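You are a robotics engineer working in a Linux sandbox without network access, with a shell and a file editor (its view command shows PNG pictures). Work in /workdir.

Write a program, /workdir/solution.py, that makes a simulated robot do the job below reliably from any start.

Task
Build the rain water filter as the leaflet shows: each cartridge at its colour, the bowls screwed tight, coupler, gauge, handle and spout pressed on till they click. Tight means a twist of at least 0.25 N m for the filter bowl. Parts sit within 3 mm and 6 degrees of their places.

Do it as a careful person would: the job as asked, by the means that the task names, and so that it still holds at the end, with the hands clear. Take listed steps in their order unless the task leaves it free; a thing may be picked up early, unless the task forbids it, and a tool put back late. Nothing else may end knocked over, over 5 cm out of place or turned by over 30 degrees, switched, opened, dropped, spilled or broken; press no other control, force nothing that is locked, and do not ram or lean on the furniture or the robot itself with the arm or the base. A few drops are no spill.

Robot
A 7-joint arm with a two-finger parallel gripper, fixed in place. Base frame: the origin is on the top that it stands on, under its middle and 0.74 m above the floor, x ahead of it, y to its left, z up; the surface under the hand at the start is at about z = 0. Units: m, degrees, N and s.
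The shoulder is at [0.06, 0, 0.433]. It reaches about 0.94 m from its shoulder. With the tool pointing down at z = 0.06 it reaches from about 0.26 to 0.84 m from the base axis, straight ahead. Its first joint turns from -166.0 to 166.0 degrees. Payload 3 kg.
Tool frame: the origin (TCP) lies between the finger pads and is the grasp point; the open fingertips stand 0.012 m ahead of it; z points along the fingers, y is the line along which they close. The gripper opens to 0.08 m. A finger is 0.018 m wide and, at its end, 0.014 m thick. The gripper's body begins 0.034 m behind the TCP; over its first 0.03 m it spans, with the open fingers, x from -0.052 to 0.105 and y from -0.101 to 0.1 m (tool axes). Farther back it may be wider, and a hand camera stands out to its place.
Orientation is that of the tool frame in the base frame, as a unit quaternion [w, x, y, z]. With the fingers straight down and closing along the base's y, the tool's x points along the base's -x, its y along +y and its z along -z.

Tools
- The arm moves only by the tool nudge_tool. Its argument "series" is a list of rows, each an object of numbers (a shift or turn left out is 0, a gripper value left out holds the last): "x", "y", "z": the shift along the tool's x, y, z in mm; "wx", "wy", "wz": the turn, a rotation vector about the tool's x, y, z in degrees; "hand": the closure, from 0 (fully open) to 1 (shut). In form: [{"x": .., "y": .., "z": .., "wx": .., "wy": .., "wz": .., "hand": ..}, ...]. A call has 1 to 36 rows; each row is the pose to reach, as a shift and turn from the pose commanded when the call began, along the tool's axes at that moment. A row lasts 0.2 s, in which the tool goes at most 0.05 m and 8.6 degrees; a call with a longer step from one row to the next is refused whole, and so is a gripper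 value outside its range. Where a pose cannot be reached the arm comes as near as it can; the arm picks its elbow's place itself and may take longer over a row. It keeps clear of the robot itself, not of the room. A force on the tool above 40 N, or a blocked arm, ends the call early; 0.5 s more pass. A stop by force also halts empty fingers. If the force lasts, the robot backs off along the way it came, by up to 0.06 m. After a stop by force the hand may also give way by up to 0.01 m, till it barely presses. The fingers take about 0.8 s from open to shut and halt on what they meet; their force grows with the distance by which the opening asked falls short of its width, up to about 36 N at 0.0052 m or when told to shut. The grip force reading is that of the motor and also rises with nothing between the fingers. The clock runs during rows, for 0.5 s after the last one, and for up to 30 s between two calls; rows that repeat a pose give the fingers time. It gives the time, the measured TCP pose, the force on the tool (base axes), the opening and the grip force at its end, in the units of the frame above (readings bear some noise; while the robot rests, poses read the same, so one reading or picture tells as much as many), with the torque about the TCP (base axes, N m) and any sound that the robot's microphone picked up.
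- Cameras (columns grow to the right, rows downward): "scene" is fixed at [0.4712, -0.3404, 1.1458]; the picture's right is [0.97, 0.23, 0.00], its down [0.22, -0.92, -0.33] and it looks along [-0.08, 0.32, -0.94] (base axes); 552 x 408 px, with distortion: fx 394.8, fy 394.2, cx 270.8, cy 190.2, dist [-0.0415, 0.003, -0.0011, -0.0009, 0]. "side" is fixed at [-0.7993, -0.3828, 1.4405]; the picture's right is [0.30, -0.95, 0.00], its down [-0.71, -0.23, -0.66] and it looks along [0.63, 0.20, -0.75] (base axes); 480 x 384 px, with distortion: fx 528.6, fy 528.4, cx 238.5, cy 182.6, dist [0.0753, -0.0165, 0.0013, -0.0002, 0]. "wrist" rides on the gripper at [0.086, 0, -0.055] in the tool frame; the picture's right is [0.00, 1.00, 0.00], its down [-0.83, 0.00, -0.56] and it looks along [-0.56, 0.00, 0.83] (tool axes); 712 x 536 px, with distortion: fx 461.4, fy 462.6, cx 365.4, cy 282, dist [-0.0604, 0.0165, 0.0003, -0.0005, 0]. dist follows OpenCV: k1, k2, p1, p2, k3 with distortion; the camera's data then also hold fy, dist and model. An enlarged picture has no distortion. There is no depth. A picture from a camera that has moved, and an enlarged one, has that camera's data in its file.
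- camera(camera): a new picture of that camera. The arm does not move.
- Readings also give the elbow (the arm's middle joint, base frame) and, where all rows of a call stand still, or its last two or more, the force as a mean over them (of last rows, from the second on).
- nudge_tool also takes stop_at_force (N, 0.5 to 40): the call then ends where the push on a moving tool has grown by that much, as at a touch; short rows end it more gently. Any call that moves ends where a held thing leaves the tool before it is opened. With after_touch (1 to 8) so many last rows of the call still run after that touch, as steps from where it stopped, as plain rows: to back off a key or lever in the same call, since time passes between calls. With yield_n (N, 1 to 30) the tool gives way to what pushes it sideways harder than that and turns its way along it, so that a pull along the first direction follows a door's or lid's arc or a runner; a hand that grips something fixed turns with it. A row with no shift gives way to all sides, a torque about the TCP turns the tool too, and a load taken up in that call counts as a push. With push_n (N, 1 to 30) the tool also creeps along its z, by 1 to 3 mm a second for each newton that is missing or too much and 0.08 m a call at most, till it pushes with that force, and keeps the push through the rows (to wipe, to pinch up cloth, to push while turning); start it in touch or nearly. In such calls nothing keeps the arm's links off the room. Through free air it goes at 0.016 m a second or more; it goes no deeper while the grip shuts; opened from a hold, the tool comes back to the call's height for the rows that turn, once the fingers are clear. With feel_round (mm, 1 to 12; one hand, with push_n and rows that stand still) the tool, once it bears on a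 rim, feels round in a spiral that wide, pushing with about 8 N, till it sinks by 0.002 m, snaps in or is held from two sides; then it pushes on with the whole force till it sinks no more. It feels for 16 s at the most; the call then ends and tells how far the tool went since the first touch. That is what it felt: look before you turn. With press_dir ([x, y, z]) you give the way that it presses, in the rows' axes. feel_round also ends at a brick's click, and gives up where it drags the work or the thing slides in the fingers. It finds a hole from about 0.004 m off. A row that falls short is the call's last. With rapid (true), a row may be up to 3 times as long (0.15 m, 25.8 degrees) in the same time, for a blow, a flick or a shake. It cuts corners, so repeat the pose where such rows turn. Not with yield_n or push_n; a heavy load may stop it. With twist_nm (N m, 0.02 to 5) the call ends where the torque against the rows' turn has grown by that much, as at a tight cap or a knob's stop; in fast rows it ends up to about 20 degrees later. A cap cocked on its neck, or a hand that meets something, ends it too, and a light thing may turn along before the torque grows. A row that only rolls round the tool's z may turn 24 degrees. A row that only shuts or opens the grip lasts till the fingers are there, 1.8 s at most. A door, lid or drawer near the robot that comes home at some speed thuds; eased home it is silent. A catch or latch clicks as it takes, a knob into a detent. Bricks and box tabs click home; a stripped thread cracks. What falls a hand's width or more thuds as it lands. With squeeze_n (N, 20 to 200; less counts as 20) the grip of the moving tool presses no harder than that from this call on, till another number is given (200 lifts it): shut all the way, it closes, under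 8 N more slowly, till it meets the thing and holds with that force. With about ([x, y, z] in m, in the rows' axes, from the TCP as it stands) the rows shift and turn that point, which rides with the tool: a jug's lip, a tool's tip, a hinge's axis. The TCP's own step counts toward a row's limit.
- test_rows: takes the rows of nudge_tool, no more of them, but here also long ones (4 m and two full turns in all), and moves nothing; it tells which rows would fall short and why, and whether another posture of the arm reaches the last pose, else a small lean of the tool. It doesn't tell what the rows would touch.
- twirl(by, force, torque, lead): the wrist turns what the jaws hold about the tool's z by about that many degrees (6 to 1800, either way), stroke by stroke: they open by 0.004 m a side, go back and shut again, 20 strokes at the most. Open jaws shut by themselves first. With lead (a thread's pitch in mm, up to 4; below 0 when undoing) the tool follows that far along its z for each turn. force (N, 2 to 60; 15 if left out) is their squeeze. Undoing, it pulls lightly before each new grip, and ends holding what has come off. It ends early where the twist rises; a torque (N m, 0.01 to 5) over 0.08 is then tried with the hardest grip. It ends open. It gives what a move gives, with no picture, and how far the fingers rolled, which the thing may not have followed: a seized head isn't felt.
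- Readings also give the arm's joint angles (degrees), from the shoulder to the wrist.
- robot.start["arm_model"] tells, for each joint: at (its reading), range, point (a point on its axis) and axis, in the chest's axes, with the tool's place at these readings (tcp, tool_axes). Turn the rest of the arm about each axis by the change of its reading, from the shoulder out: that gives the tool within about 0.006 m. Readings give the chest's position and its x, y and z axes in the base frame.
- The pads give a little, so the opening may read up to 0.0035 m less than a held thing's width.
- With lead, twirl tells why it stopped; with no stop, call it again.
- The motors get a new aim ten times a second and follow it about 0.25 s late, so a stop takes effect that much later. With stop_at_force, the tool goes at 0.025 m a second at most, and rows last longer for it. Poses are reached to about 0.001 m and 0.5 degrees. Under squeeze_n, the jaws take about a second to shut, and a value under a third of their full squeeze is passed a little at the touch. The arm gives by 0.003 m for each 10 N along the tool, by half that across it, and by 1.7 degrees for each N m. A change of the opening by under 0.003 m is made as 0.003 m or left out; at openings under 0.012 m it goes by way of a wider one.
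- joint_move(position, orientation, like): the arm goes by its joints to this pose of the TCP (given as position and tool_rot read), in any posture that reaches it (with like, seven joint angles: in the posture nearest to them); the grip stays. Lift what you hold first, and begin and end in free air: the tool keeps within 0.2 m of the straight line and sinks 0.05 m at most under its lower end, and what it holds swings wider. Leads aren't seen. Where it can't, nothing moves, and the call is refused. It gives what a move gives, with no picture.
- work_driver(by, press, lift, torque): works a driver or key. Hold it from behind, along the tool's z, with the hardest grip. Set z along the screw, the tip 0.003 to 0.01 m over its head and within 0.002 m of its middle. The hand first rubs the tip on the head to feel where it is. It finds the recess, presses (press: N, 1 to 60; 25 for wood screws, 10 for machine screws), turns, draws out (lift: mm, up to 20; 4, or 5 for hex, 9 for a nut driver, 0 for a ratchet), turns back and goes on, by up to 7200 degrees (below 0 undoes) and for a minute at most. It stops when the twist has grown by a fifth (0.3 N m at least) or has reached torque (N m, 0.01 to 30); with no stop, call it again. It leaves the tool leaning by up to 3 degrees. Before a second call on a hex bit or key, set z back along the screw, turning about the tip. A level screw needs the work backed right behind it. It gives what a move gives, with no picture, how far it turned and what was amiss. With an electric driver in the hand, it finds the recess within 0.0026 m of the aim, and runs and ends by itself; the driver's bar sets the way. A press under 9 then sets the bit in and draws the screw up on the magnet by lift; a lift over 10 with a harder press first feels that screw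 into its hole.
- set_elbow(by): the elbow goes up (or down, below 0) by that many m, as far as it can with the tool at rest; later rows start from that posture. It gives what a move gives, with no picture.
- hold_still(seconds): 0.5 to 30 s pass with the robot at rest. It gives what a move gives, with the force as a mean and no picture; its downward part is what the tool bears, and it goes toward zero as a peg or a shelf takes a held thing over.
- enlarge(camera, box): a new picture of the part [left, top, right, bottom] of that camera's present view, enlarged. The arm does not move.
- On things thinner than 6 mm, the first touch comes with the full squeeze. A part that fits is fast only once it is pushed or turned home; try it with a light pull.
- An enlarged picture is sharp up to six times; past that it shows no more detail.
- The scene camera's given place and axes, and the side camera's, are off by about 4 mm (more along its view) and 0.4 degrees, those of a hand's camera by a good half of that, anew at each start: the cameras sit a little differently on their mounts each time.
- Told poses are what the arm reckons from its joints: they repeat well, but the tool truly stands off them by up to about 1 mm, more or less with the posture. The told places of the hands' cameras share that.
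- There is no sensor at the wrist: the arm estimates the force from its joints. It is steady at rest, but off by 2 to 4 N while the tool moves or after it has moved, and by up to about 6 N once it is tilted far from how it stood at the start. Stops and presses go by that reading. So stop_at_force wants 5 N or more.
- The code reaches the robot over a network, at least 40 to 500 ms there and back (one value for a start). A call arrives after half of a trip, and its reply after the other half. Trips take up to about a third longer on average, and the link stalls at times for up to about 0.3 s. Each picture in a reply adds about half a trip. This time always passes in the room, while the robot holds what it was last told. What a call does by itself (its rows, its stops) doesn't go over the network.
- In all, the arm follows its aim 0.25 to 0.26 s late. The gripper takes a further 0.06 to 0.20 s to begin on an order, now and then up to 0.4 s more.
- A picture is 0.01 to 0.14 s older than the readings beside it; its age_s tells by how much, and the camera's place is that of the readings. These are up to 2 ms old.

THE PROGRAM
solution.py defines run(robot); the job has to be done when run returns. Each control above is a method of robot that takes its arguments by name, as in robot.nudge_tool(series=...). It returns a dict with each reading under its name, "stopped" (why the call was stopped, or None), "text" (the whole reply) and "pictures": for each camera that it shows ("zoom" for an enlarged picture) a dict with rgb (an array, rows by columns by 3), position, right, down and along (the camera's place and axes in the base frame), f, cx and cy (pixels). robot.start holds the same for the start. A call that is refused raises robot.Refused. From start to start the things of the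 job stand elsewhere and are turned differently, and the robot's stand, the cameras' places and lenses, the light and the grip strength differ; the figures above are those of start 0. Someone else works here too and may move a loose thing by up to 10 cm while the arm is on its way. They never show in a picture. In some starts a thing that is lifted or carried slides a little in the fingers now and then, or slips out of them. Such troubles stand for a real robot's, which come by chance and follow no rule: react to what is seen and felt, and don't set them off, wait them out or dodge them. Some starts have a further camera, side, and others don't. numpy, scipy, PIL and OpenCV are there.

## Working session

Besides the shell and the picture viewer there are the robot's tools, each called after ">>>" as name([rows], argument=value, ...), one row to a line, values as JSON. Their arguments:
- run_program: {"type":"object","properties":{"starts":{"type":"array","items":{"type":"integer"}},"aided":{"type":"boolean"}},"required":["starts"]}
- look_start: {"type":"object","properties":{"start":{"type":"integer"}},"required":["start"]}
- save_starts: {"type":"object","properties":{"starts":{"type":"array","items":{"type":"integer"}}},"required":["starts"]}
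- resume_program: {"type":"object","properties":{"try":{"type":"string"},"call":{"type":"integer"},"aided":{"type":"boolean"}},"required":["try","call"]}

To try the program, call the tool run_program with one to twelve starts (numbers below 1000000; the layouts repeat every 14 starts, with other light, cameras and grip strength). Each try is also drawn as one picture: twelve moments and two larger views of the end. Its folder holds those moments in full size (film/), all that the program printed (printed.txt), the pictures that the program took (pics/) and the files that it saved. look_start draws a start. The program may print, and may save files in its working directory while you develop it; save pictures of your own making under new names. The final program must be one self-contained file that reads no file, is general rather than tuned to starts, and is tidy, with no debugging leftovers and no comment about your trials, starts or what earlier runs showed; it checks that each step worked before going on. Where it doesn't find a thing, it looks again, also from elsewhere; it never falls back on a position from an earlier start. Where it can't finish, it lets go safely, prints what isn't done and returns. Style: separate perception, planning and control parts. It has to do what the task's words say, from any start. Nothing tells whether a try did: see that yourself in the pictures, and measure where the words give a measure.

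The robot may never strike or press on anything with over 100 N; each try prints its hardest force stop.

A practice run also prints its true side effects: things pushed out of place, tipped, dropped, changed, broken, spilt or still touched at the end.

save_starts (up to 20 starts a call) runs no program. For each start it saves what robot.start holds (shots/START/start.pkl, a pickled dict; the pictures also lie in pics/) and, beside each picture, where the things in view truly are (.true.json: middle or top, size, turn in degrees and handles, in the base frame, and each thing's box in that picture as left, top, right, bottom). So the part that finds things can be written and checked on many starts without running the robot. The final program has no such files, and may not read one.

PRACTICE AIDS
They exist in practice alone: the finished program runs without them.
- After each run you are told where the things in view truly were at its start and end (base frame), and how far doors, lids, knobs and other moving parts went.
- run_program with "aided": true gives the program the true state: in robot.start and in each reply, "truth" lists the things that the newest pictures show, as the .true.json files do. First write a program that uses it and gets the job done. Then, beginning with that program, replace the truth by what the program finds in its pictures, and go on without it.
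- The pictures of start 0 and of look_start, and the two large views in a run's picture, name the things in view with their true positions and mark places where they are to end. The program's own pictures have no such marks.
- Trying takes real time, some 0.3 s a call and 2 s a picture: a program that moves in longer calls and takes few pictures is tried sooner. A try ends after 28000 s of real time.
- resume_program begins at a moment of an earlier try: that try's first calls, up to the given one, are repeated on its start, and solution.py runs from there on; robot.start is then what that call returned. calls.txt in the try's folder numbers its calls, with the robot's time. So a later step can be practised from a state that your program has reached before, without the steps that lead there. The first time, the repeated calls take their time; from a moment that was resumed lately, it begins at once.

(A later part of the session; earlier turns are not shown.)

```bash
cd /workdir; sed -n 270,500p src/h_plan.py
```

```text
                room = self.space.room(placed(points, R[chunk], p[chunk] + lift * Z), above)
                costs[chunk] += narrowness(room, least, weight)
        return costs

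    def best_posture(self, way, extra=lambda q: 0.0, carried=np.zeros((0, 3))):
        """The posture at the first of some tool poses from which the arm follows them best, and its cost."""
        first = self.arm.postures(way[0], 4.0)
        costs = self.posture_costs(first)
        first = q = first[costs < np.inf]
        costs, traced = costs[costs < np.inf], [q]
        for pose in [pose for start, end in zip(way, way[1:]) for pose in start.line_to(end, 0.04, 12)]:
            q, there = self.arm.follow(q, pose)
            costs = np.where(there & (np.abs(q - traced[-1]).max(1) < 30), np.maximum(costs, self.posture_costs(q)), np.inf)
            traced.append(q)
        costs = costs + extra(first)
        some = np.argsort(costs)[:min(24, np.isfinite(costs).sum())]
        if len(some) == 0:
            return None, np.inf
        room = self.arm_room(np.array(traced)[:, some].reshape(-1, 7), np.concatenate([HAND.points(0.04), carried]))
        costs = costs[some] + narrowness(room.reshape(-1, len(some)).min(0), 0.004, 0.008)
        return first[some[costs.argmin()]], costs.min()

    def station(self, grasp, pose, moves=()):
        """The station for a grasp of the part at a pose; its cost is infinite if there is no way to it."""
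        shape, tool = self.part.kind.shape, pose @ grasp.pose
        hand = np.concatenate([fingers(round(1000 * grasp.opening)).points(0.003), HAND.points(0.008)])
        work = [move @ tool for move in moves]
        carried = np.concatenate([fingers(round(1000 * grasp.opening)).corners, grasp.pose.inverse()(shape.points(shape.size / 2))])
        for back in (0.0, 0.04) if len(self.arm.postures(tool, 4.0)) else ():
            aside = tool.ahead(-back)(hand)
            sweep = np.concatenate([aside + Z * lift for lift in (0.004, 0.01, 0.02, 0.035, 0.05)])
            if not grasp.slack and (shape.distance(pose.inverse()(sweep)).min() < 0.0003 or self.space.sunk(aside, 0) > 0):
                continue
            part, lowest = pose(shape.points(0.008)), aside[:, 2].min()
            beneath = self.space.maps[2][self.space.cells(part)].max() if grasp.carries else 0.0
            least = max(0.05, 0.025 + part[:, 2].max() - lowest, 0.025 + beneath - part[:, 2].min())
            for rise, cost in ((max(least, self.free_air - lowest, 0.08), 0.0), (least, 0.4)):
                station = Station(grasp, pose, back, min(rise, 0.17), work)
                way = [station.top, station.aside, tool] + (work or [station.above, station.top] * (back > 0))
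                station.posture, station.cost = self.best_posture(way, lambda q: cost, carried)
                if station.cost < np.inf:
                    return station
        return Station(grasp, pose)

    def reach(self, some_grasps, poses, moves=()):
        """The cheapest station of one of some grasps at one of some poses of the part, or None."""
        stations = cheapest([Options(self, some_grasps, poses, moves=moves)])
        return stations and stations[0]

    def transfer(self, start, goals, pitch=180.0, limit=14.0, moves=()):
        """The cheapest transfer of the part from a pose to one of some poses, or None."""
        some = [grasp for grasp in grasps(self.part.kind) if grasp.pitch <= pitch + 1]
        picks = Options(self, some, self.part.kind.alike(start), slack=PICK_SLACK)
        stations = cheapest([picks, Options(self, some, goals, picks.costs.min(1) < np.inf, moves)], limit)
        return stations and Transfer(*stations)

    def free_spots(self, count=3):
        """Places on the table, within easy reach, with the most room about them."""
        taken = np.uint8(self.space.maps[0] < 0.001)
        outside = np.zeros_like(taken)
        cv2.fillConvexPoly(outside, np.int32(self.space.cells(self.scene.table)[::-1]).T, 1)
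        room = cv2.distanceTransform(taken & outside, cv2.DIST_L2, 5)[::5, ::5] * Space.CELL
        spots = np.dstack([*np.indices(room.shape)[::-1] * 5 * Space.CELL + Space.CORNER[:, None, None], 0 * room])
        merit = np.minimum(room, 0.13) - 0.5 * np.abs(np.linalg.norm((spots - self.arm.shoulder)[..., :2], axis=-1) - 0.5)
        merit -= 0.05 * np.linalg.norm(spots - self.part.centre, axis=-1) + (room < self.part.kind.shape.size + 0.01)
        chosen = []
        while len(chosen) < count and merit.max() > -0.5:
            chosen.append(spots.reshape(-1, 3)[merit.argmax()])
            merit[np.linalg.norm(spots - chosen[-1], axis=-1) < 0.12] = -1.0
        return chosen

    def resting(self, rest, spot):
        """The poses in which the part has a certain rest at a spot on the table."""
        kind = self.part.kind
        poses = [Pose(spot, turn(Z, yaw)) @ rest.shifted(-rest.R @ kind.shape.centre * (1, 1, 0)) for yaw in range(0, 360, 20)]
        return [pose @ twin for pose in poses[::2] for twin in kind.twins[::6]] if kind.round and rest.axis[2] < 0.99 else poses

    def next_transfer(self, seat):
        """The transfer to make now, and the cost of all: to the seat, or to a rest on the table that leads there."""
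        kind, start = self.part.kind, self.part.pose
        best = self.transfer(start, kind.alike(seat), 90)
        limit = best.cost if best else 24.0
        for rest in sorted(kind.rests, key=lambda rest: -rest.axis[2]):
            for spot in self.free_spots() if limit > 4.5 and rest.axis[2] > start.axis[2] - 0.1 else ():
                first = self.transfer(start, self.resting(rest, spot), limit=limit - 2.5)
                if first:
                    then = self.transfer(first.place.pose, kind.alike(seat), 90)
                    cost = first.cost + 1.5 + (then.cost if then else 8.0)
                    if cost < limit and (then or rest.axis[2] > start.axis[2] + 0.1):
                        best, limit = first, cost
                    break
        return best, limit

    def to_table(self, rest, limit):
        """The cheapest transfer to a rest at a free spot, or None."""
        spots = self.free_spots(1)
        return self.transfer(self.part.pose, self.resting(rest, spots[0]), limit=limit) if spots else None

    def put_down(self, grasp):
        """A station at which the held part rests on the table, as upright as it can; or None."""
        for rest, spot in itertools.product(sorted(self.part.kind.rests, key=lambda rest: -rest.axis[2]), self.free_spots()):
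            station = self.reach([grasp], self.resting(rest, spot))
            if station:
                return station
        return None

    def screwing(self, pose):
        """A station from which the hand turns a bowl clockwise, by as long a stroke as there is room for."""
        best = None
        for stroke in (150, 105, 75, 45, 30):
            moves = [Pose().turned(turn(Z, -angle), pose.p) for angle in range(15, stroke + 1, 15)]
            station = self.reach(BOWL_TURNS, BOWL.alike(pose), moves)
            if station:
                station.cost += station.grasp.cost + 90 / stroke
                best = station if best is None or station.cost < best.cost else best
        return best

    def ways_out(self):
        """Ways on which the part, caged in the coupler, can be drawn over the table; those to near, open places first."""
        cell, half = 2 * Space.CELL, 70
        points = self.part.centre * (1, 1, 0) + np.dstack([*np.mgrid[-half:half + 1, -half:half + 1] * cell,
                                                           np.zeros((2 * half + 1,) * 2)])
        tops = self.space.maps[0][self.space.cells(points)]
        low, middle, high = (ndimage.distance_transform_edt(tops < height) * cell for height in (0.003, 0.009, 0.05))
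        room = np.minimum(low - 0.008, middle - 0.018).ravel()
        weight = np.where(room < -0.002, 1e4, 1 + 0.02 / np.maximum(room, 0.001))
        index = np.arange(room.size).reshape(tops.shape)
        pairs = np.hstack([[index[1:-1, 1:-1].ravel(), np.roll(index, step, (0, 1))[1:-1, 1:-1].ravel()]
                           for step in ((0, 1), (1, 0), (1, 1), (1, -1))])
        points = points.reshape(-1, 3)
        lengths = np.linalg.norm(np.subtract(*points[pairs]), axis=1) * weight[pairs].mean(0)
        costs, before = dijkstra(coo_matrix((lengths, pairs), (room.size,) * 2), False, room.size // 2, True)
        costs += 8 * np.maximum(0.09 - high.ravel(), 0) + 8 * np.maximum(0.015 - room, 0)
        costs += 8 * np.maximum(0.22 - np.linalg.norm((points - self.arm.shoulder)[:, :2], axis=1), 0)
        while costs.min() < 4.0:
            way = [costs.argmin()]
            costs[np.linalg.norm(points - points[way[0]], axis=1) < 0.03] = np.inf
            while before[way[-1]] >= 0:
                way.append(before[way[-1]])
            corners = cv2.approxPolyDP(np.float32(points[way[::-1], :2]), 0.003, False)[:, 0]
            yield [np.append(corner - corners[0], 0.0) for corner in corners[1:]]

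    def raking(self, seat, rake):
        """A transfer of the coupler, with work that cages the part in its bore and draws it to where the hand fits.

        The coupler comes down at the end of the way out, and goes back along that till it is over the part.
        """
        kind, start = self.part.kind, self.part.pose
        points = start(kind.shape.points(0.002))
        over = Pose(points[points[:, 2] > points[:, 2].max() - 0.002].mean(0) + Z * RAKE_ABOVE)
        planner = Planner(self.arm, self.scene, rake, self.shunned, self.part)
        for way in itertools.islice(self.ways_out(), 6):
            if way and self.transfer(start.shifted(way[-1]), kind.alike(seat), 90, 6.0):
                back = [shift - way[-1] for a, b in zip([0 * Z] + way, way) for shift in steps(a, b, 0.03)[:-1]]
                shifts = back[::-1] + [shift - Z * (RAKE_ABOVE + RAKE_BELOW) for shift in back + [0 * Z]]
                transfer = planner.transfer(rake.pose, rake.kind.alike(over.shifted(way[-1])), 90, moves=list(map(Pose, shifts)))
                if transfer:
                    return transfer
        return None

    def viewpoint(self, point, distance, q, seen_from=()):
        """A posture in free air from which the camera sees a point at a distance, and not from near earlier eyes."""
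        R = np.array([turn(Z, yaw) @ turn(Y, 180 + pitch) for yaw in range(0, 360, 15) for pitch in (-45, -30, -15, 0, 15)])
        eyes = point - R @ CAMERA.axis * distance
        p = eyes - R @ CAMERA.p
        sight = point + (eyes - point)[:, None] * np.linspace(0.02 / distance, 1, 40)[:, None]
        costs = 0.5 * self.hand_costs(R, p, JAW_RANGE) + 3.0 * (self.space.sunk(sight, 1) > 0)
        hand = placed(hand_points(), R, p)
        costs[(hand[..., 2].min(1) < self.free_air) | (self.space.room(hand) < 0.024)] = np.inf
        for earlier in seen_from:
            costs += 3 * np.maximum((R @ CAMERA.R[:, 0]) @ earlier.R[:, 0] - 0.2, 0)
        best = (None, 12.0)
        for index in np.argsort(costs)[:60]:
            if costs[index] < best[1]:
                posture, cost = self.best_posture([Pose(p[index], R[index])], lambda other: np.abs(other - q).max(1) / 200)
                best = min(best, (posture, cost + costs[index]), key=lambda pair: pair[1])
        return best[0]

    def room_on_way(self, q, carried):
        """The room of the arm, the hand and what it carries (points in the tool's frame), and their lowest height."""
        origins, rotations = self.arm.frames(q)
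        points = placed(carried, rotations[:, -1], origins[:, -1])
        return np.minimum(self.space.room(points), self.arm_room(q, carried[::7])), points[..., 2].min(1)

    def route(self, start, goal, carried, direct=True):
        """Postures that lead to a goal through free air, or None: two trees grow from its ends till they meet."""
        ends = np.array([start, goal])
        end_room, end_height = self.room_on_way(ends, carried)
        dearest = max(5.0, 1.3 * self.posture_costs(ends).max())

        def free(a, b):
            q = np.linspace(a, b, 2 + int(np.abs(b - a).max() / 3))[1:]
            away = np.abs(q[:, None] - ends).max(2)
            room, height = self.room_on_way(q, carried)
            return ((room >= np.minimum((0.6 * end_room + 0.0007 * np.maximum(away - 6, 0)).min(1), 0.024)).all()
                    and (height >= np.minimum((end_height - 0.01 + 0.002 * away).min(1), self.free_air)).all()
                    and self.posture_costs(q).max() <= dearest)

        def grow(tree, target, strides):
            way = min(tree, key=lambda way: np.linalg.norm(way[-1] - target))
            for _ in range(strides):
                step = (target - way[-1]) / max(np.linalg.norm(target - way[-1]) / self.random.uniform(8, 50), 1.0)
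                if not step.any() or not free(way[-1], way[-1] + step):
                    break
                way = way + [way[-1] + step]
                tree.append(way)
            return way

        if direct and free(start, goal):
            return [goal]
        trees = [[ends[0]]], [[ends[1]]]
        for attempt in range(600):
            target = ends[0] + (ends[1] - ends[0]) * np.clip(self.random.uniform(-0.5, 1.5), 0, 1)
            target[1:4] += (np.array([5, 0, 100]) - target[1:4]) * self.random.random()
            own = grow(trees[attempt % 2], target + self.random.normal(size=7) * (5 + attempt / 10), 3)
            other = grow(trees[1 - attempt % 2], own[-1], 20)
            if np.allclose(own[-1], other[-1]):
                way, stops = (own + other[-2::-1])[::-1 if attempt % 2 else 1], [0]
                while stops[-1] < len(way) - 1:
                    last = len(way) - 1 if direct or len(stops) > 1 else len(way) // 2
                    stops.append(next((index for index in range(last, stops[-1] + 1, -1)
                                       if free(way[stops[-1]], way[index])), stops[-1] + 1))
                return [way[index] for index in stops[1:]]
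        return None


@functools.cache
def hand_points():
    return np.concatenate([HAND.points(0.015), fingers(80).points(0.012), fingers(20).points(0.012)])
```

```bash
cd /workdir; cat dev/lib.py | head -90; cat dev/build.py; tail -60 runs/036_start53/log.txt | cut -c1-170
```

```text
import pickle,glob,time,json,sys
for _f in sorted(glob.glob('/workdir/src/*.py'))+['/workdir/dev/ortho.py']: exec(compile(open(_f).read(),_f,'exec'))
np.set_printoptions(suppress=True,linewidth=200,precision=4)
def undistorted(p):
    if 'dist' not in p or not np.any(p['dist']): return p
    K=np.array([[p['f'],0,p['cx']],[0,p.get('fy',p['f']),p['cy']],[0,0,1]]); q=dict(p); q['rgb']=cv2.undistort(p['rgb'],K,np.array(p['dist'],float)); q.pop('dist'); return q
def truth_of(i):
    T={}
    for f in glob.glob(f'/workdir/shots/{i}/pics/*.true.json'):
        for t in json.load(open(f))['things']: T[(t['name'],tuple(t['centre']))]=t
    return list(T.values())
PAL=np.array([(200,200,200),(255,220,150),(255,60,0),(0,200,0),(0,0,255),(0,220,255),(60,140,200),(30,40,70)],float)
def paint_pic(v): return (np.einsum('khw,kc->hwc',v.paints/255.,PAL)).astype(np.uint8)
def sweep_of(i):
    d=glob.glob(f'/workdir/runs/0[12][09]_start{14+i}/calls.pkl')[0]; C=pickle.load(open(d,'rb')); out=[]; last=None
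    for n,kw,r in C:
        if n=='enlarge':
            if kw['camera']=='wrist': out.append((r['pictures']['zoom'],last))
        else: last=r
    return out
def sweep_views(i,**kw): return [View(p,hand=[(fingers(80),Pose.of_reading(r)),(HAND_BODY,Pose.of_reading(r))][:1],**kw) for p,r in sweep_of(i)]
HAND_BODY=None
KINDS={k.name:k for k in globals().copy().values() if isinstance(k,Kind)}
def furn(i):
    cast,tab,T=pickle.load(open('/tmp/furn.pkl','rb'))[i]
    return sweep_views(i,cast=cast),tab,[Thing(KINDS[n],Pose(p,R)) for n,p,R in T]
def furn2(i):
    cast,tab,T,m=pickle.load(open('/tmp/furn2.pkl','rb'))[i]
    return sweep_views(i,cast=cast,mount=Pose(*m)),tab,[Thing(KINDS[n],Pose(p,R)) for n,p,R in T]
def crops(V,p,half=.08,size=260,items=(),n=3):
    out=[]
    for v in sorted(V,key=lambda v:np.linalg.norm(v.project(p)-v.size/2)):
        u=v.project(p)
        if not v.contains(u) or not v.visible(p[None])[0]: continue
        h=half/v.pixel_size(p); sc=size/2/h; im=overlay(v,items,sc,False)
        out.append(cv2.getRectSubPix(im,(size,size),tuple((u*sc).astype(float)))[::-1,::-1])
    return out[:n]
def scene_of(i):
    tab,T=pickle.load(open(f'/workdir/dev/scene{i}.pkl','rb')); S=Scene(); S.table=tab; S.things=[Thing(KINDS[n],Pose(p,R),n in('stand','manifold')) for n,p,R in T]; return S
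TNAMES={'seal':'bowl seal','cartridge':'cartridge','plug':'plug','strainer':'strainer','bowl':'filter bowl','coupler':'coupler','gauge':'gauge','handle':'handle','spout':'spout'}
def true_scene(i):
    S=scene_of(i); TR=truth_of(i); old=S.things[5:]; S.things=S.things[:5]
    for k in PARTS:
        for t in [x for x in TR if x['name'].endswith(TNAMES[k.name])]:
            c=np.array(t['centre']); R=turn(Z,t['yaw'])
            if t['tilt']>5:
                o=min([x for x in old if x.kind is k],key=lambda x:np.linalg.norm(x.centre-c)); a=o.pose.axis*(1 if abs(angle_between(o.pose.axis,Z)-t['tilt'])<10 else -1)
                rest=min(k.rests,key=lambda r:abs(angle_between(r.axis,Z)-t['tilt'])); P=Pose(R=turn(Z,bearing(a)))@rest; P=P.shifted((c-P(k.shape.centre))*[1,1,0])
            else: P=Pose([c[0],c[1],t['foot_top_z'][0]],R)
            if k is not SPOUT: S.things.append(Thing(k,P)); S.things[-1].name=t['name']
        if len(S.of(k))<PARTS[k] and k is not SPOUT: S.things+=[x for x in old if x.kind is k]
    for t in S.things[:5]: t.pose.p[2]=0
    g=S.of(GAUGE)[0].pose; H=Pose([*g.p[:2],0],g.R); S.of(HOLDER)[0].pose=H; S.things.append(Thing(SPOUT,H@Pose([.062,.062,.007])))
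    return S
def seats_of(M):
    out=[(SEAL,M@Pose([x,0,.04])) for x in BOSS_X]+[(CARTRIDGE,M@Pose([x,0,.058])) for x in BOSS_X]+[(PLUG,M@Pose([x,0,.138])) for x in BOSS_X]+[(BOWL,M@Pose([x,0,.045])) for x in BOSS_X]
    return out+[(STRAINER,M@Pose([*INLET,.062])),(COUPLER,M@Pose([*INLET,.05])),(GAUGE,M@Pose([*GAUGE_PORT,.042],turn(Z,180))),(SPOUT,M@Pose([*SPOUT_PORT,.044],turn(Z,90))),(HANDLE,M@Pose([*TAP_STEM,.052]))]
def stream(path):
    f=open(path,'rb')
    while True:
        try: yield pickle.load(f)
        except EOFError: return
def pic_of(run,n):
    for m,name,kw,r in stream(f'/workdir/runs/{run}/calls.pkl'):
        if m==n:
            z=dict(r['pictures']['zoom']); z['rgb']=cv2.imdecode(np.frombuffer(z['rgb'],np.uint8),-1); return z
def crop_at(run,n,p,half=.05,size=400,items=()):
    v=View(pic_of(run,n),Pose(),(0.05,-0.005)); p=np.array(p,float); u=v.project(p); h=half/v.pixel_size(p); sc=size/2/h
    im=cv2.getRectSubPix(overlay(v,items,sc,False),(size,size),tuple((u*sc).astype(float)))[::-1,::-1].copy(); cv2.putText(im,str(n),(3,14),0,.5,(0,255,255),1); return im
def state_at(run,n):
    import io
    NAMED={k.name:k for k in list(globals().values()) if isinstance(k,Kind)}; NAMED.update({"seat "+s.name:s for st in LEAFLET for s in st}); NAMED.update({k:v for k,v in globals().items() if isinstance(v,type)})
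    class U(pickle.Unpickler):
        def persistent_load(s,k): return NAMED[k]
    p=f'/workdir/runs/{run}/state_{n:04d}.pkl'
    b=next((b for m,b in stream(f'/workdir/runs/{run}/looks.pkl') if m==n),None) or open(p,'rb').read()
    return U(io.BytesIO(b)).load()
def view_at(run,n,st=None):
    st=st or state_at(run,n); last=None
    for m,name,kw,r in stream(f'/workdir/runs/{run}/calls.pkl'):
        if 'joint angles' in r: last=r
        if m==n: break
    z=dict(r['pictures']['zoom']); z['rgb']=cv2.imdecode(np.frombuffer(z['rgb'],np.uint8),-1)
    v=View(z,st['mount'],st['cast'],[(fingers(round(1000*last['finger_gap'])),Pose.of_reading(last))]); v.tool=Pose.of_reading(last); v.n=n; return v
def looks_of(run): return [m for m,b in stream(f'/workdir/runs/{run}/looks.pkl')]
def vcrop(v,p,half=.05,size=330,items=(),occ=()):
    p=np.array(p,float); u=v.project(p); h=half/v.pixel_size(p); sc=size/2/h
    im=cv2.getRectSubPix(overlay(v,items,sc,False,occ),(size,size),tuple((u*sc).astype(float)))[::-1,::-1].copy(); cv2.putText(im,str(getattr(v,'n','')),(3,14),0,.5,(0,255,255),1); return im
def show(run,ns,kind,half=.06,size=380,cols=4,pt=None):
    ims=[]; V={}; last=None
"""build.py final | dev [until=NAME] [resume=runs/X/state_N.pkl] [extra=file]"""
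import pickle,sys,glob,base64,re
o=dict(a.split('=',1) for a in sys.argv[2:]); s=''.join(open(f).read().rstrip('\n')+'\n\n\n' for f in sorted(glob.glob('/workdir/src/*.py'))).rstrip('\n')+'\n'
if sys.argv[1]=='dev':
    r=(int(re.search(r'state_(\d+)',o['resume']).group(1)),base64.b64encode(open(o['resume'],'rb').read()).decode(),base64.b64encode(pickle.dumps({k:v for k,v in pickle.load(open('/workdir/shots/5/start.pkl','rb')).items() if k in('arm_model','chest position')})).decode()) if 'resume' in o else None
    s+=open('/workdir/dev/tail.py').read()+'UNTIL=%r\nRESUME=%r\n'%(o.get('until'),r)+(open(o['extra']).read() if 'extra' in o else '')
open('/workdir/solution.py','w').write(s); compile(s,'s','exec')
 628 1285 find_again bowl None
 630 1289 find_parts missing ['bowl']
 634 1293 find_parts missing ['bowl']
 636 1295 find_parts missing ['bowl']
 638 1299 study bowl [466. 274.  65.] doubt True shade 0.00
 638 1299 find_parts missing []
 641 1302 find_again bowl None
 643 1306 find_parts missing ['bowl']
 645 1310 study bowl [435. 153. 116.] doubt True shade 0.00
 645 1310 find_parts missing []
 647 1313 find_again bowl None
 650 1315 find_parts missing ['bowl']
 652 1317 find_parts missing ['bowl']
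 654 1319 find_parts missing ['bowl']
 654 1319 >> bowl 2: the hand cannot get at it
 654 1319 ===== bowl 2
 672 1338 study bowl [449. 144. 105.] doubt True shade 0.00
 672 1338 find_parts missing []
 675 1343 find_again bowl [450.4 142.7  40. ] d [ 1.  -1.4 -0.1] tilt 0
 675 1343 study bowl [450. 143. 105.] doubt False shade 0.00
 678 1346 enter cost 0.3 tilt 0 w 59 pitch 0 p [450. 143. 154.] q [ 18. -11.   2. 152.   1.  39.  -9.]
 679 1347 find_again bowl [448.6 144.3  40.1] d [-1.9  1.5  0.1] tilt 0
 681 1351 find_again bowl [448.4 144.1  40. ] d [-0.1 -0.2 -0.1] tilt 0
 683 1354 shut gap 58.2 force 43.8
 684 1355 nudge_tool STOP stopped in row 3: the force on the tool changed by as much as was aske None F [1.2, 0.4, -1.0] p [0.4486, 0.1443, 0.1537]
 685 1356 nudge_tool STOP stopped in row 2: the force on the tool changed by as much as was aske None F [1.3, 0.7, -1.1] p [0.4486, 0.1443, 0.1537]
 686 1357 nudge_tool STOP stopped in row 2: the force on the tool changed by as much as was aske None F [0.8, 0.3, -1.0] p [0.4486, 0.1443, 0.1537]
 687 1358 joint_move STOP the force on the tool passed its limit at 48 N (the readings are from  None F [-0.1, 0.3, -1.1] p [0.4486, 0.1443, 0.1537]
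 687 1358 >> bowl 2: the arm stopped on its way: the force on the tool passed its limit at 48 N (the readings are from after the stop); the commanded pose is now the meas
 687 1358 ===== bowl 2
 688 1360 joint_move STOP the force on the tool passed its limit at 53 N (the readings are from  None F [-0.4, 0.1, -0.5] p [0.4486, 0.1443, 0.1537]
 688 1360 >> bowl 2: the arm stopped on its way: the force on the tool passed its limit at 53 N (the readings are from after the stop); the commanded pose is now the meas
 688 1360 ===== bowl 1
 689 1361 joint_move STOP the force on the tool passed its limit at 49 N (the readings are from  None F [-1.6, -0.8, -1.2] p [0.4488, 0.1444, 0.1538]
 689 1361 >> bowl 1: the arm stopped on its way: the force on the tool passed its limit at 49 N (the readings are from after the stop); the commanded pose is now the meas
 689 1361 ===== bowl 1
 690 1363 joint_move STOP the force on the tool passed its limit at 54 N (the readings are from  None F [-0.2, -1.2, -0.5] p [0.4492, 0.1447, 0.1538]
 690 1363 >> bowl 1: the arm stopped on its way: the force on the tool passed its limit at 54 N (the readings are from after the stop); the commanded pose is now the meas
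 690 1363 ===== bowl 1
 691 1366 joint_move STOP the force on the tool passed its limit at 49 N (the readings are from  None F [-1.0, -1.7, -0.4] p [0.4493, 0.1448, 0.1539]
 691 1366 >> bowl 1: the arm stopped on its way: the force on the tool passed its limit at 49 N (the readings are from after the stop); the commanded pose is now the meas
 691 1366 ===== bowl 1
 692 1367 joint_move STOP the force on the tool passed its limit at 66 N (the readings are from  None F [9.0, 13.4, -10.7] p [0.4681, 0.1541, 0.1685]
 692 1367 >> bowl 1: the arm stopped on its way: the force on the tool passed its limit at 66 N (the readings are from after the stop); the commanded pose is now the meas
 692 1367 ===== bowl 1
 693 1370 joint_move STOP the held thing left the tool; the commanded pose is now the measured o None F [-0.7, -1.5, -1.5] p [0.4891, 0.1606, 0.1805]
 693 1370 >> bowl 1: the arm stopped on its way: the held thing left the tool; the commanded pose is now the measured one
 693 1370 ===== bowl 2
 694 1371 joint_move STOP the force on the tool passed its limit at 70 N (the readings are from  None F [1.9, 1.5, -3.9] p [0.4861, 0.1541, 0.1873]
 696 1375 find_parts missing ['bowl']
 698 1379 study bowl [449. 146. 105.] doubt True shade 0.00
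 698 1379 find_parts missing []
 700 1382 find_again bowl [451.4 144.4  39.8] d [ 2.3 -1.2  0.2] tilt 0
 700 1382 study bowl [451. 144. 105.] doubt False shade 0.00
 700 1382 >> bowl 2: the hand cannot get at it
 700 1382 ===== bowl 2
 700 1382 >> bowl 2: the hand cannot get at it
 700 1382 ===== withdrawing
 700 1382 >> Not done: bowl 1, bowl 2, strainer, coupler, gauge, spout, handle
 700 1382 end
```

```bash
cd /workdir; grep -n "=====\|>>" runs/036_start53/log.txt | cut -c1-120 | head -60; cat dev/tail.py
```

```text
1:   0    0 ===== survey
31:  44  304 ===== clearing
32:  44  306 ===== seal 3
53:  93  373 ===== seal 2
74: 140  443 ===== seal 1
93: 185  506 ===== cartridge 3
106: 212  545 ===== cartridge 2
119: 236  595 >> cartridge 2: it does not go in
120: 237  598 ===== cartridge 2
129: 251  638 >> cartridge 2: it does not go in
130: 252  641 ===== cartridge 2
139: 266  684 >> cartridge 2: it does not go in
140: 267  688 ===== cartridge 2
147: 279  707 >> cartridge 2: it has shifted in the fingers
148: 280  711 ===== cartridge 2
157: 303  752 >> cartridge 2: the arm stopped on its way: the held thing left the tool; the commanded pose is now the me
158: 303  752 ===== cartridge 1
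177: 333  796 ===== cartridge 2
193: 362  844 ===== plug 3
208: 398  894 ===== plug 2
222: 431  940 ===== plug 1
236: 464  990 ===== bowl 3
289: 554 1165 ===== bowl 2
303: 583 1215 >> bowl 2: it does not go in
306: 585 1218 ===== bowl 2
308: 586 1220 >> bowl 2: the arm stopped on its way: the force on the tool passed its limit at 47 N (the readings are fr
309: 586 1220 ===== bowl 2
311: 587 1222 >> bowl 2: the arm stopped on its way: the force on the tool passed its limit at 49 N (the readings are fr
312: 587 1222 ===== bowl 2
314: 588 1226 >> bowl 2: the arm stopped on its way: the force on the tool passed its limit at 50 N (the readings are fr
315: 588 1226 ===== bowl 2
317: 589 1229 >> bowl 2: the arm stopped on its way: the force on the tool passed its limit at 47 N (the readings are fr
318: 589 1229 ===== bowl 1
320: 590 1231 >> bowl 1: the arm stopped on its way: the force on the tool passed its limit at 49 N (the readings are fr
321: 590 1231 ===== bowl 1
323: 591 1234 >> bowl 1: the arm stopped on its way: the force on the tool passed its limit at 49 N (the readings are fr
324: 591 1234 ===== bowl 1
326: 592 1236 >> bowl 1: the arm stopped on its way: the force on the tool passed its limit at 48 N (the readings are fr
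327: 592 1236 ===== bowl 1
329: 593 1239 >> bowl 1: the arm stopped on its way: the force on the tool passed its limit at 49 N (the readings are fr
330: 593 1239 ===== bowl 1
332: 594 1242 >> bowl 1: the arm stopped on its way: the force on the tool passed its limit at 50 N (the readings are fr
333: 594 1242 ===== bowl 2
335: 595 1244 >> bowl 2: the arm stopped on its way: the force on the tool passed its limit at 47 N (the readings are fr
336: 595 1244 ===== bowl 2
338: 596 1246 >> bowl 2: the arm stopped on its way: the force on the tool passed its limit at 132 N (the readings are f
339: 596 1246 ===== bowl 2
364: 654 1319 >> bowl 2: the hand cannot get at it
365: 654 1319 ===== bowl 2
378: 687 1358 >> bowl 2: the arm stopped on its way: the force on the tool passed its limit at 48 N (the readings are fr
379: 687 1358 ===== bowl 2
381: 688 1360 >> bowl 2: the arm stopped on its way: the force on the tool passed its limit at 53 N (the readings are fr
382: 688 1360 ===== bowl 1
384: 689 1361 >> bowl 1: the arm stopped on its way: the force on the tool passed its limit at 49 N (the readings are fr
385: 689 1361 ===== bowl 1
387: 690 1363 >> bowl 1: the arm stopped on its way: the force on the tool passed its limit at 54 N (the readings are fr
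388: 690 1363 ===== bowl 1
390: 691 1366 >> bowl 1: the arm stopped on its way: the force on the tool passed its limit at 49 N (the readings are fr
391: 691 1366 ===== bowl 1
393: 692 1367 >> bowl 1: the arm stopped on its way: the force on the tool passed its limit at 66 N (the readings are fr


# ---- development only ----
import pickle, io, time, traceback, base64, sys
np.set_printoptions(suppress=True, linewidth=200, precision=4)
_NAMED = {k.name: k for k in list(globals().values()) if isinstance(k, Kind)}
_NAMED.update({"seat " + s.name: s for step in LEAFLET for s in step})
_NAMED.update({k: v for k, v in list(globals().items()) if isinstance(v, type) and v.__module__ == Pose.__module__})
_IDS = {id(v): k for k, v in _NAMED.items()}
class _P(pickle.Pickler):
    def persistent_id(s, o): return _IDS.get(id(o))
class _U(pickle.Unpickler):
    def persistent_load(s, k): return _NAMED[k]
def _dumps(o):
    f = io.BytesIO(); _P(f).dump(o); return f.getvalue()
def _loads(b): return _U(io.BytesIO(b)).load()
class Spy:
    def __init__(s, robot, first=0): s.robot = robot; s.Refused = robot.Refused; s.n = first; s.start = robot.start; s.f = open('calls.pkl', 'wb'); s.t0 = time.time()
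    def __getattr__(s, name):
        def f(**kw):
            s.n += 1
            try: r = getattr(s.robot, name)(**kw)
            except s.Refused as e:
                pickle.dump((s.n, name, kw, {'refused': str(e)}), s.f); _log('refused', name, str(e)[:80]); raise
            q = dict(r)
            if name == 'enlarge':
                z = dict(r['pictures']['zoom']); z['rgb'] = cv2.imencode('.png', z['rgb'])[1].tobytes(); q['pictures'] = {'zoom': z}
            pickle.dump((s.n, name, kw, q), s.f); s.f.flush()
            if r.get('stopped') or r.get('heard'): _log(name, 'STOP', str(r.get('stopped'))[:70], r.get('heard'), 'F', r.get('ft_force'), 'p', r.get('position'))
            return r
        return f
_S = {}
def _log(*a):
    if 'spy' in _S: print('%4d %4.0f' % (_S['spy'].n, time.time() - _S['spy'].t0), *a, file=_S['log'], flush=True)
_print = print
def print(*a, **k):
    if 'file' not in k: _log('>>', *a)
    _print(*a, **k)
def _trace(owner, name, show):
    inner = owner[name] if isinstance(owner, dict) else getattr(owner, name)
    def f(*a, **k):
        r = inner(*a, **k)
        try: _log(name, show(r, *a, **k))
        except Exception as e: _log(name, 'show failed', e)
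        return r
    owner.__setitem__(name, f) if isinstance(owner, dict) else setattr(owner, name, f)
def _d(a, b):
    d = a.inverse() @ b; return '%s %s' % ((d.p * 1000).round(1), rotation_vector(d.R).round(1))
def _st(s): return s and 'cost %.1f tilt %.0f w %.0f pitch %.0f p %s q %s' % (s.cost, angle_between(s.tool.axis, -Z), s.grasp.width * 1000, s.grasp.pitch, (s.tool.p * 1000).round(), s.posture.round())
_trace(globals(), 'fit_held', lambda r, v, p, t: '%s %.2f d %s %s' % (p.kind.name, r.support, ((r.pose.p - p.pose.p) @ t.R * 1000).round(1), (rotation_vector(r.pose.R @ p.pose.R.T) @ t.R).round(1)))
_trace(Scene, 'correction', lambda r, s, v, t, p, h=None: '%s %s %s' % (t.kind.name, ((r(p) - p) * 1000).round(2), rotation_vector(r.R).round(2)))
_trace(Scene, 'find_again', lambda r, s, v, p, th: '%s %s' % (p.kind.name, r and '%s d %s tilt %.0f' % ((r.p * 1000).round(1), ((r.p - p.pose.p) * 1000).round(1), angle_between(r.axis, Z))))
_trace(Scene, 'calibrate', lambda r, s, *a: _d(Pose(), r) + ' manifold %s %.2f' % (s.manifold.pose.p, bearing(s.manifold.pose.R[:, 0])))
_trace(Scene, 'find_parts', lambda r, s, v: 'missing %s' % [k.name for k in s.missing()])
_trace(Scene, 'height_at', lambda r, s, v, p, *a: '%s %s' % (p.kind.name, r and round(r * 1000, 1)))
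_trace(Scene, 'study', lambda r, s, v, t: '%s %s doubt %s shade %.2f' % (t.kind.name, (t.centre * 1000).round(), t.doubtful, t.shade))
_trace(Hand, 'twist', lambda r, s, st, ax, a, *b, **k: '%.0f %s Tz %.2f F %s off %s' % (a, r, s.reading['torque'][2], s.force, ((s.tool.p - ax)[:2] * 1000).round(1)))
_trace(Worker, 'enter', lambda r, s, st: _st(st))
_trace(Hand, 'shut', lambda r, s, *a: 'gap %.1f force %s' % (s.gap * 1000, s.reading['grip_force']))
_trace(Hand, 'press', lambda r, s, free, limit, floor, *a: 'limit %s load %s over floor %.1f' % (limit, (s.force - free).round(1), (s.tool.p[2] - floor) * 1000))
_look = Worker.look
def _look2(s):
    v = _look(s); pickle.dump((s.hand.robot.n, _dumps(_state(s))), _S['looks']); _S['looks'].flush(); return v
Worker.look = _look2
def _state(job): return {k: v for k, v in job.__dict__.items() if k != 'hand'}
_attempt = Job.attempt
def _attempt2(s, name, *a):
    _log('=====', name); open('state_%04d.pkl' % s.hand.robot.n, 'wb').write(_dumps(_state(s)))
    if UNTIL and name.startswith(UNTIL): s.finish = lambda: None; raise SystemExit
    return _attempt(s, name, *a)
Job.attempt = _attempt2
_init = Job.__init__
def _init2(s, robot):
    if RESUME: robot.start = dict(_loads(base64.b64decode(RESUME[2])), **robot.start)
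    _init(s, robot)
    if RESUME: s.__dict__.update(_loads(base64.b64decode(RESUME[1]))); s.hand.call('hold_still', seconds=0.5)
Job.__init__ = _init2
_run = run
def run(robot):
    _S.update(spy=Spy(robot, RESUME[0] if RESUME else 0), log=open('log.txt', 'w'), looks=open('looks.pkl', 'wb'))
    try: _run(_S['spy'])
    except SystemExit: pass
    except Exception: print(traceback.format_exc()[-900:])
    _log('end')
```

```bash
cd /workdir; cat src/g_scene.py
```

```text
def brightness(view, points):
    """The log brightness of those points that a view shows."""
    rows, columns, _ = view.cells(view.project(points[view.visible(points)]))
    return np.log(view.rgb[rows, columns].mean(-1) + 8.0)


def dial_turned(view, pose, screens=()):
    """The gauge's pose, turned about its axis so that the coloured arcs of its dial lie as a view shows them."""
    def features(tints):
        slope = ndimage.gaussian_filter1d(tints, 4, axis=-2, order=1, mode="wrap")
        return np.concatenate([tints - tints.mean(-2, keepdims=True), 30 * slope], -1) * (1, 2, 1, 2)

    drawn = np.zeros((360, 2))
    for start, end, tint in DIAL_ARCS:
        drawn[np.arange(start, end)] = tint
    ring = np.array([DIAL_RADIUS * heading(angle + 0.5) + DIAL_HEIGHT * Z for angle in range(360)])
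    shown = ndimage.minimum_filter1d(view.visible(pose(ring), screens), 15, mode="wrap")
    if shown.mean() < 0.5 or unit(view.pose.p - pose.p) @ pose.axis < 0.25:
        return pose
    shifts = np.array([(x, y, 0) for x, y in itertools.product(steps(-0.0015, 0.0015, 0.0005), repeat=2)])
    pixels = view.project(pose(ring + shifts[:, None])).astype(np.float32)
    seen = features(cv2.remap(view.tints(), pixels, None, cv2.INTER_LINEAR)) * shown[:, None]
    turned = np.array([np.roll(features(drawn), angle, 0) * shown[:, None] for angle in range(360)])
    seen, turned = seen.reshape(len(shifts), -1), unit(turned.reshape(360, -1))
    likeness = unit(seen) @ turned.T
    merit = likeness * np.linalg.norm(seen, axis=1, keepdims=True)
    best = np.unravel_index(merit.argmax(), merit.shape)
    return pose @ Pose(R=turn(Z, best[1])) if likeness[best] > 0.55 else pose


def fit_held(view, part, tool):
    """Where a part sits in the fingers: it may have slid along the pads, and turned about the line between them."""
    twist = 0.7 if part.kind.round else 2.5
    fits = []
    for slide, swing, tries in ((0.0015, 2.0, 500), (0.006, 10.0, 4000)):
        spread = doubt((slide, 0.0005, slide), (twist, swing, twist))
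        fits.append(EdgeFitter([view], part.kind.shape, part.pose, spread, tool).run(tries))
        if fits[0].support > 0.55:
            break
    fit = fits[-1] if fits[-1].support > fits[0].support + 0.08 else fits[0]
    return Fit(dial_turned(view, fit.pose), fit.support) if part.kind is GAUGE else fit


class Scene:
    """What is known of the table and of the things on it."""

    FURNITURE = {MANIFOLD: DECK, HOLDER: HOLDER_TOP, RACK: 0.01, BOARD: 0.002}
    PLAIN_TO_SEE, SURE, LIKELY = 0.62, 0.5, 0.38  # shares of edges that are met

    def __init__(self):
        self.things, self.table = [Thing(STAND, Pose(), fixed=True)], None
        self.lost_at, self.random = [], np.random.default_rng(0)

    def of(self, kind):
        return [thing for thing in self.things if thing.kind is kind]

    @property
    def manifold(self):
        return self.of(MANIFOLD)[0]

    def missing(self):
        return [kind for kind, count in PARTS.items() if len(self.of(kind)) < count]

    def lose(self, part, place):
        self.things.remove(part)
        self.lost_at.append(place)

    def with_things(self, more):
        scene = copy.copy(self)
        scene.things = self.things + more
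        return scene

    def covers(self, views, but=()):
        return [Cover(view, [thing for thing in self.things if thing not in but], self.table) for view in views]

    def screens(self, point, but=()):
        """The bodies that may hide something at a point."""
        return [thing.body for thing in self.things if thing not in but
                and np.linalg.norm(thing.centre - point) < thing.kind.shape.size + 0.15]

    def on_table(self, points, slack):
        """Which points lie over the table, clear of its edge and near enough to matter."""
        local = (points - self.table.mean(0)) @ unit(self.table[[1, 3]] - self.table[0]).T
        return (np.abs(local) < TABLE_TOP[2, :2] - 0.01 + slack).all(1) & (np.hypot(*points.T[:2]) < 1.1)

    def level(self, points):
        """The height of the top that things at these points would rest on."""
        heights = np.zeros(len(points))
        for kind, top in ((RACK, RACK_TOP), (HOLDER, HOLDER_TOP), (MANIFOLD, DECK)):
            for thing in self.of(kind):
                heights[(np.abs(thing.pose.inverse()(points)) < kind.shape.bounds[1])[:, :2].all(1)] = top
        return heights

    def holes(self, kind):
        """The upright poses that the block of fittings offers a part."""
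        return [holder.pose @ Pose((HOLDER_PITCH * x, HOLDER_PITCH * y, HOLDER_TOP - kind.stem), turn(Z, yaw))
                for holder in self.of(HOLDER) for x, y in itertools.product((-1, 0, 1), repeat=2)
                for yaw in range(0, 1 if kind.round else 360, 15)]

    def find_furniture(self, views):
        """Finds the table and the big things, and brings the views into line with them."""
        if self.table is None:
            self.table = Plan(self.covers(views), 0.0).table_corners()
        self.things = [thing for thing in self.things if thing.fixed or thing.kind in PARTS]
        for kind, height in self.FURNITURE.items():
            if not self.of(kind):
                score, pose = Plan(self.covers(views), height).match(kind)
                spread = doubt(np.array([0.025, 0.025, 0]) * kind.shape.size, (0, 0, 2))
                fit = max((EdgeFitter(views, kind.shape, pose @ Pose(R=turn(Z, yaw)), spread).run(800)
                           for yaw in (0, 180)), key=lambda fit: fit.support)
                if score > 0.3 and fit.support > 0.25:
                    self.things.append(Thing(kind, fit.pose))
        fit_mount(views, [thing for thing in self.things if thing.kind in self.FURNITURE], doubt(0, (0.01, 0.2, 0.2)))
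        return all(map(self.of, self.FURNITURE))

    def candidates(self, views, kind, allowed, known=(), keep=12, leaning=False):
        """Fits of a kind that the views suggest, the best first. Known things are those that are looked for anew."""
        seeds = self.holes(kind) + [thing.pose for thing in known]
        seeds = [pose for pose in seeds if allowed(pose(kind.shape.centre)[None], 0.0)[0]]
        search = PaintSearch(kind, self.covers(views, known), self.random)
        found = search.run(allowed, self.level, seeds, keep)
        poses = [pose for score, pose in found if score > 0.25]
        for centre in [pose(kind.shape.centre) for pose in poses if kind is PLUG]:
            if all(pose.axis[2] < 0.99 or np.linalg.norm(pose(kind.shape.centre) - centre) > 0.01 for pose in poses):
                poses.append(search.polish(Pose([*centre[:2], *self.level(centre[None])]))[1])
        fits = [self.fit_resting(views, kind, pose, known) for pose in poses]
        if leaning and all(fit.support < self.PLAIN_TO_SEE for fit in fits):
            fits += [self.fit_leaning(views, kind, pose, known)
                     for pose in [thing.pose for thing in known] + [pose for _, pose in found[:4]]]
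        return sorted((fit for fit in fits if fit.support > self.LIKELY), key=lambda fit: -(
            fit.support + 0.5 * search.score(fit.pose)[0] + 0.1 * (fit.pose.axis[2] > 0.99 or kind.leans(fit.pose))))

    def settled(self, kind, pose):
        """A pose, brought to rest on the top beneath it or in a hole of that, if it nearly does."""
        over = pose(kind.shape.points(kind.shape.size / 20))[:, 2].min() - self.level(pose(kind.shape.centre)[None])[0]
        over = min(over, over + kind.stem, key=abs)
        return pose.shifted(-Z * over) if abs(over) < 0.004 else pose

    def fit_resting(self, views, kind, pose, known=(), tries=200):
        """A fit near a pose. One that is a rest of the part stays so."""
        if kind.leans(pose):
            spread = doubt(0.002, 3)
        else:
            pose = self.settled(kind, pose)
            spread = doubt((0.002, 0.002, 0.0003), (0.5, 0.5, 4) if abs(pose.axis[2]) < 0.99 else (0, 0, 4 * (not kind.round)))
        return EdgeFitter(views, kind.shape, pose, spread, screens=self.screens(pose.p, known)).run(tries)

    def fit_leaning(self, views, kind, pose, known=()):
        """A fit, about a resting pose, of a part that may lean on something. Its freedom counts against it."""
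        frame = Pose(pose(kind.shape.centre), axes_about(pose(kind.shape.centre) - views[-1].pose.p))
        spread = doubt((0.0025, 0.0025, 0.008), 12)
        fit = EdgeFitter(views, kind.shape, pose, spread, frame, self.screens(pose.p, known)).run(6000)
        sunk = fit.pose(kind.shape.points(kind.shape.size / 20))[:, 2].min() < -0.004
        return Fit(fit.pose, fit.support - 0.12 if kind.leans(fit.pose) and not sunk else 0.0)

    def overlaps(self, kind, pose, but=()):
        points = pose(kind.shape.points(kind.shape.size / 6))
        return any((shape.distance(other.inverse()(points)) < -0.003).mean() > 0.03 or
                   (shape is kind.shape and np.linalg.norm(other(shape.centre) - pose(shape.centre)) < 0.02)
                   for shape, other in self.screens(pose.p, but) if shape is not HOLDER.shape)

    def find_parts(self, views):
        """Adds the missing parts that the views show: first the plain cases, then the doubtful ones."""
        for least, leaning in ((self.SURE, False), (self.SURE, False), (self.LIKELY, False), (self.SURE, True)):
            for kind in self.missing():
                for fit in self.candidates(views, kind, self.on_table, leaning=leaning):
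                    if kind in self.missing() and fit.support > least and not self.overlaps(kind, fit.pose):
                        self.things.append(Thing(kind, fit.pose))
                        self.things[-1].doubtful = fit.support < self.SURE + 0.05 or kind is CARTRIDGE or leaning
                        self.study(views, self.things[-1])

    def study(self, views, thing):
        """Notes what a part's shape does not tell: a cartridge's shade, and how the gauge's dial is turned."""
        if thing.kind is CARTRIDGE:
            thing.shade = self.shade(views, thing)
        if thing.kind is GAUGE:
            for view in sorted(views, key=lambda view: -view.pixel_size(thing.centre)):
                thing.pose = dial_turned(view, thing.pose, self.screens(thing.centre, [thing]))

    def shows(self, view, thing):
        """Whether most of a thing would be in a view."""
        points = thing.pose(thing.kind.shape.points(thing.kind.shape.size / 4))
        return view.visible(points, self.screens(thing.centre, [thing])).mean() > 0.5

    def in_sight(self, camera, thing):
        """Whether a thing lies near the middle of the picture of a camera at a pose."""
        return angle_between(camera.axis, thing.centre - camera.p) < 24

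    def find_again(self, views, part, thorough):
        """The pose of a part near where it was, or None. A thorough look also tries other ways for it to lie."""
        kind, centre = part.kind, part.centre
        fit = self.fit_resting(views, kind, part.pose, [part])
        if thorough or fit.support < self.SURE:
            fits = [other for other in self.candidates(views, kind, lambda points, slack: np.linalg.norm(
                points - centre, axis=1) < 0.03 + slack, [part], 6, True) if not self.overlaps(kind, other.pose, [part])]
            if fits and fits[0].support > fit.support + 0.05:
                fit = fits[0]
        if fit.support < self.LIKELY:
            return None
        if kind is GAUGE:
            pose = Pose(fit.pose.p, turn_onto(part.pose.axis, fit.pose.axis) @ part.pose.R)
            return dial_turned(views[-1], pose, self.screens(centre, [part]))
        return kind.nearest(fit.pose, part.pose) if kind.round else fit.pose

    def confirm(self, view, part):
        """Keeps or drops a doubtful part by a near view of its place."""
        if self.shows(view, part):
            pose, part.doubtful = self.find_again([view], part, True), False
            if pose is None:
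                self.things.remove(part)
            else:
                part.pose = pose
                self.study([view], part)

    def refresh(self, views):
        """Drops the loose parts that the views show to be gone, and adds those that they show anew."""
        for thing in [thing for thing in self.things if thing.kind in PARTS and not thing.fixed]:
            showing = [view for view in views if self.shows(view, thing)]
            if showing and self.fit_resting(showing, thing.kind, thing.pose, [thing]).support < 0.3:
                self.things.remove(thing)
        self.find_parts(views)

    def calibrate(self, near, far):
        """The camera's mount, from near views of the furniture; all views and the furniture are set right with it."""
        mount, furniture = Pose(), [thing for thing in self.things if thing.kind in self.FURNITURE]
        for view in near + far:
            view.adjust(mount, view.cast)
        self.manifold.pose = EdgeFitter(near, *self.manifold.body, doubt((0.004, 0.004, 0), (0, 0, 0.7))).run().pose
        mount = fit_mount(near, [self.manifold], doubt(0.003, 0.4))
        for view in near + far:
            view.adjust(mount, view.cast)
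        for thing in furniture:
            if thing is not self.manifold:
                thing.pose = EdgeFitter(near + far, *thing.body, doubt((0.004, 0.004, 0), (0, 0, 1.5))).run().pose
        self.manifold.fixed = True
        return mount

    def correction(self, views, thing, point, held=None):
        """The small move that takes a fixed thing, about a point, to where near views show it."""
        spread = doubt((0.001, 0.001, 0.0005), 0.15 if thing.kind is MANIFOLD else (0.7, 0.7, 0))
        screens = [other.body for other in self.things if other not in (thing, held) and other.fixed and other.kind in PARTS]
        fit = EdgeFitter(views, *thing.body, spread, Pose(point), screens).run(400)
        return fit.pose @ thing.pose.inverse() if fit.support > 0.25 else Pose()

    def height_at(self, view, part, place, depth):
        """How far above its place a view shows a part to sit, or None if it is not there."""
        place = self.correction([view], self.manifold, place.p) @ place
        screens = [(shape, pose.shifted(-0.0015 * Z)) for shape, pose in self.screens(place.p, [part])]
        spread = doubt((0.0005, 0.0005, 0.002), (1.0, 1.0, 0 if part.kind.round else 3))
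        fits = [EdgeFitter([view], part.kind.shape, place.shifted(Z * height), spread, screens=screens, least_seen=0.25).run(300)
                for height in steps(0, depth, 0.006)]
        heights = [float((fit.pose(part.kind.shape.centre) - place(part.kind.shape.centre))[2]) for fit in fits]
        support, height = max(((fit.support, height) for fit, height in zip(fits, heights)),
                              key=lambda pair: pair[0] - 4 * abs(pair[1]))
        return height if support > self.LIKELY else None

    def shade(self, views, thing):
        """How bright the side of a cartridge is, against the table about it."""
        points, normals, _ = thing.kind.shape.surface(0.004)
        side = normals[:, :2] @ np.ones(2) != 0
        side &= (points * normals).sum(1) > 0.015
        points, normals = thing.pose(points[side]), normals[side] @ thing.pose.R.T
        shades = []
        for view in views:
            own = brightness(view, points[(unit(view.pose.p - points) * normals).sum(1) > 0.15])
            table = np.log(view.rgb[view.paints[TABLE] > 150].mean(-1) + 8.0)
            if len(own) and len(table):
                shades += list(own - np.median(table))
        return np.median(shades) if shades else 0.0

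    def label_shades(self, views):
        """How bright the colour label at each boss is, against the deck beside it."""
        patch = np.array([(x, y, DECK) for x in steps(-0.016, 0.016, 0.004) for y in (-0.002, 0.0, 0.002)])
        shades = []
        for x in BOSS_X:
            pairs = [[brightness(view, self.manifold.pose(patch + (x + shift, LABEL_Y, 0))) for shift in (0, 0.047)]
                     for view in views]
            shades.append(np.median([np.median(label) - np.median(deck) for label, deck in pairs if len(label) and len(deck)]))
        return shades
```

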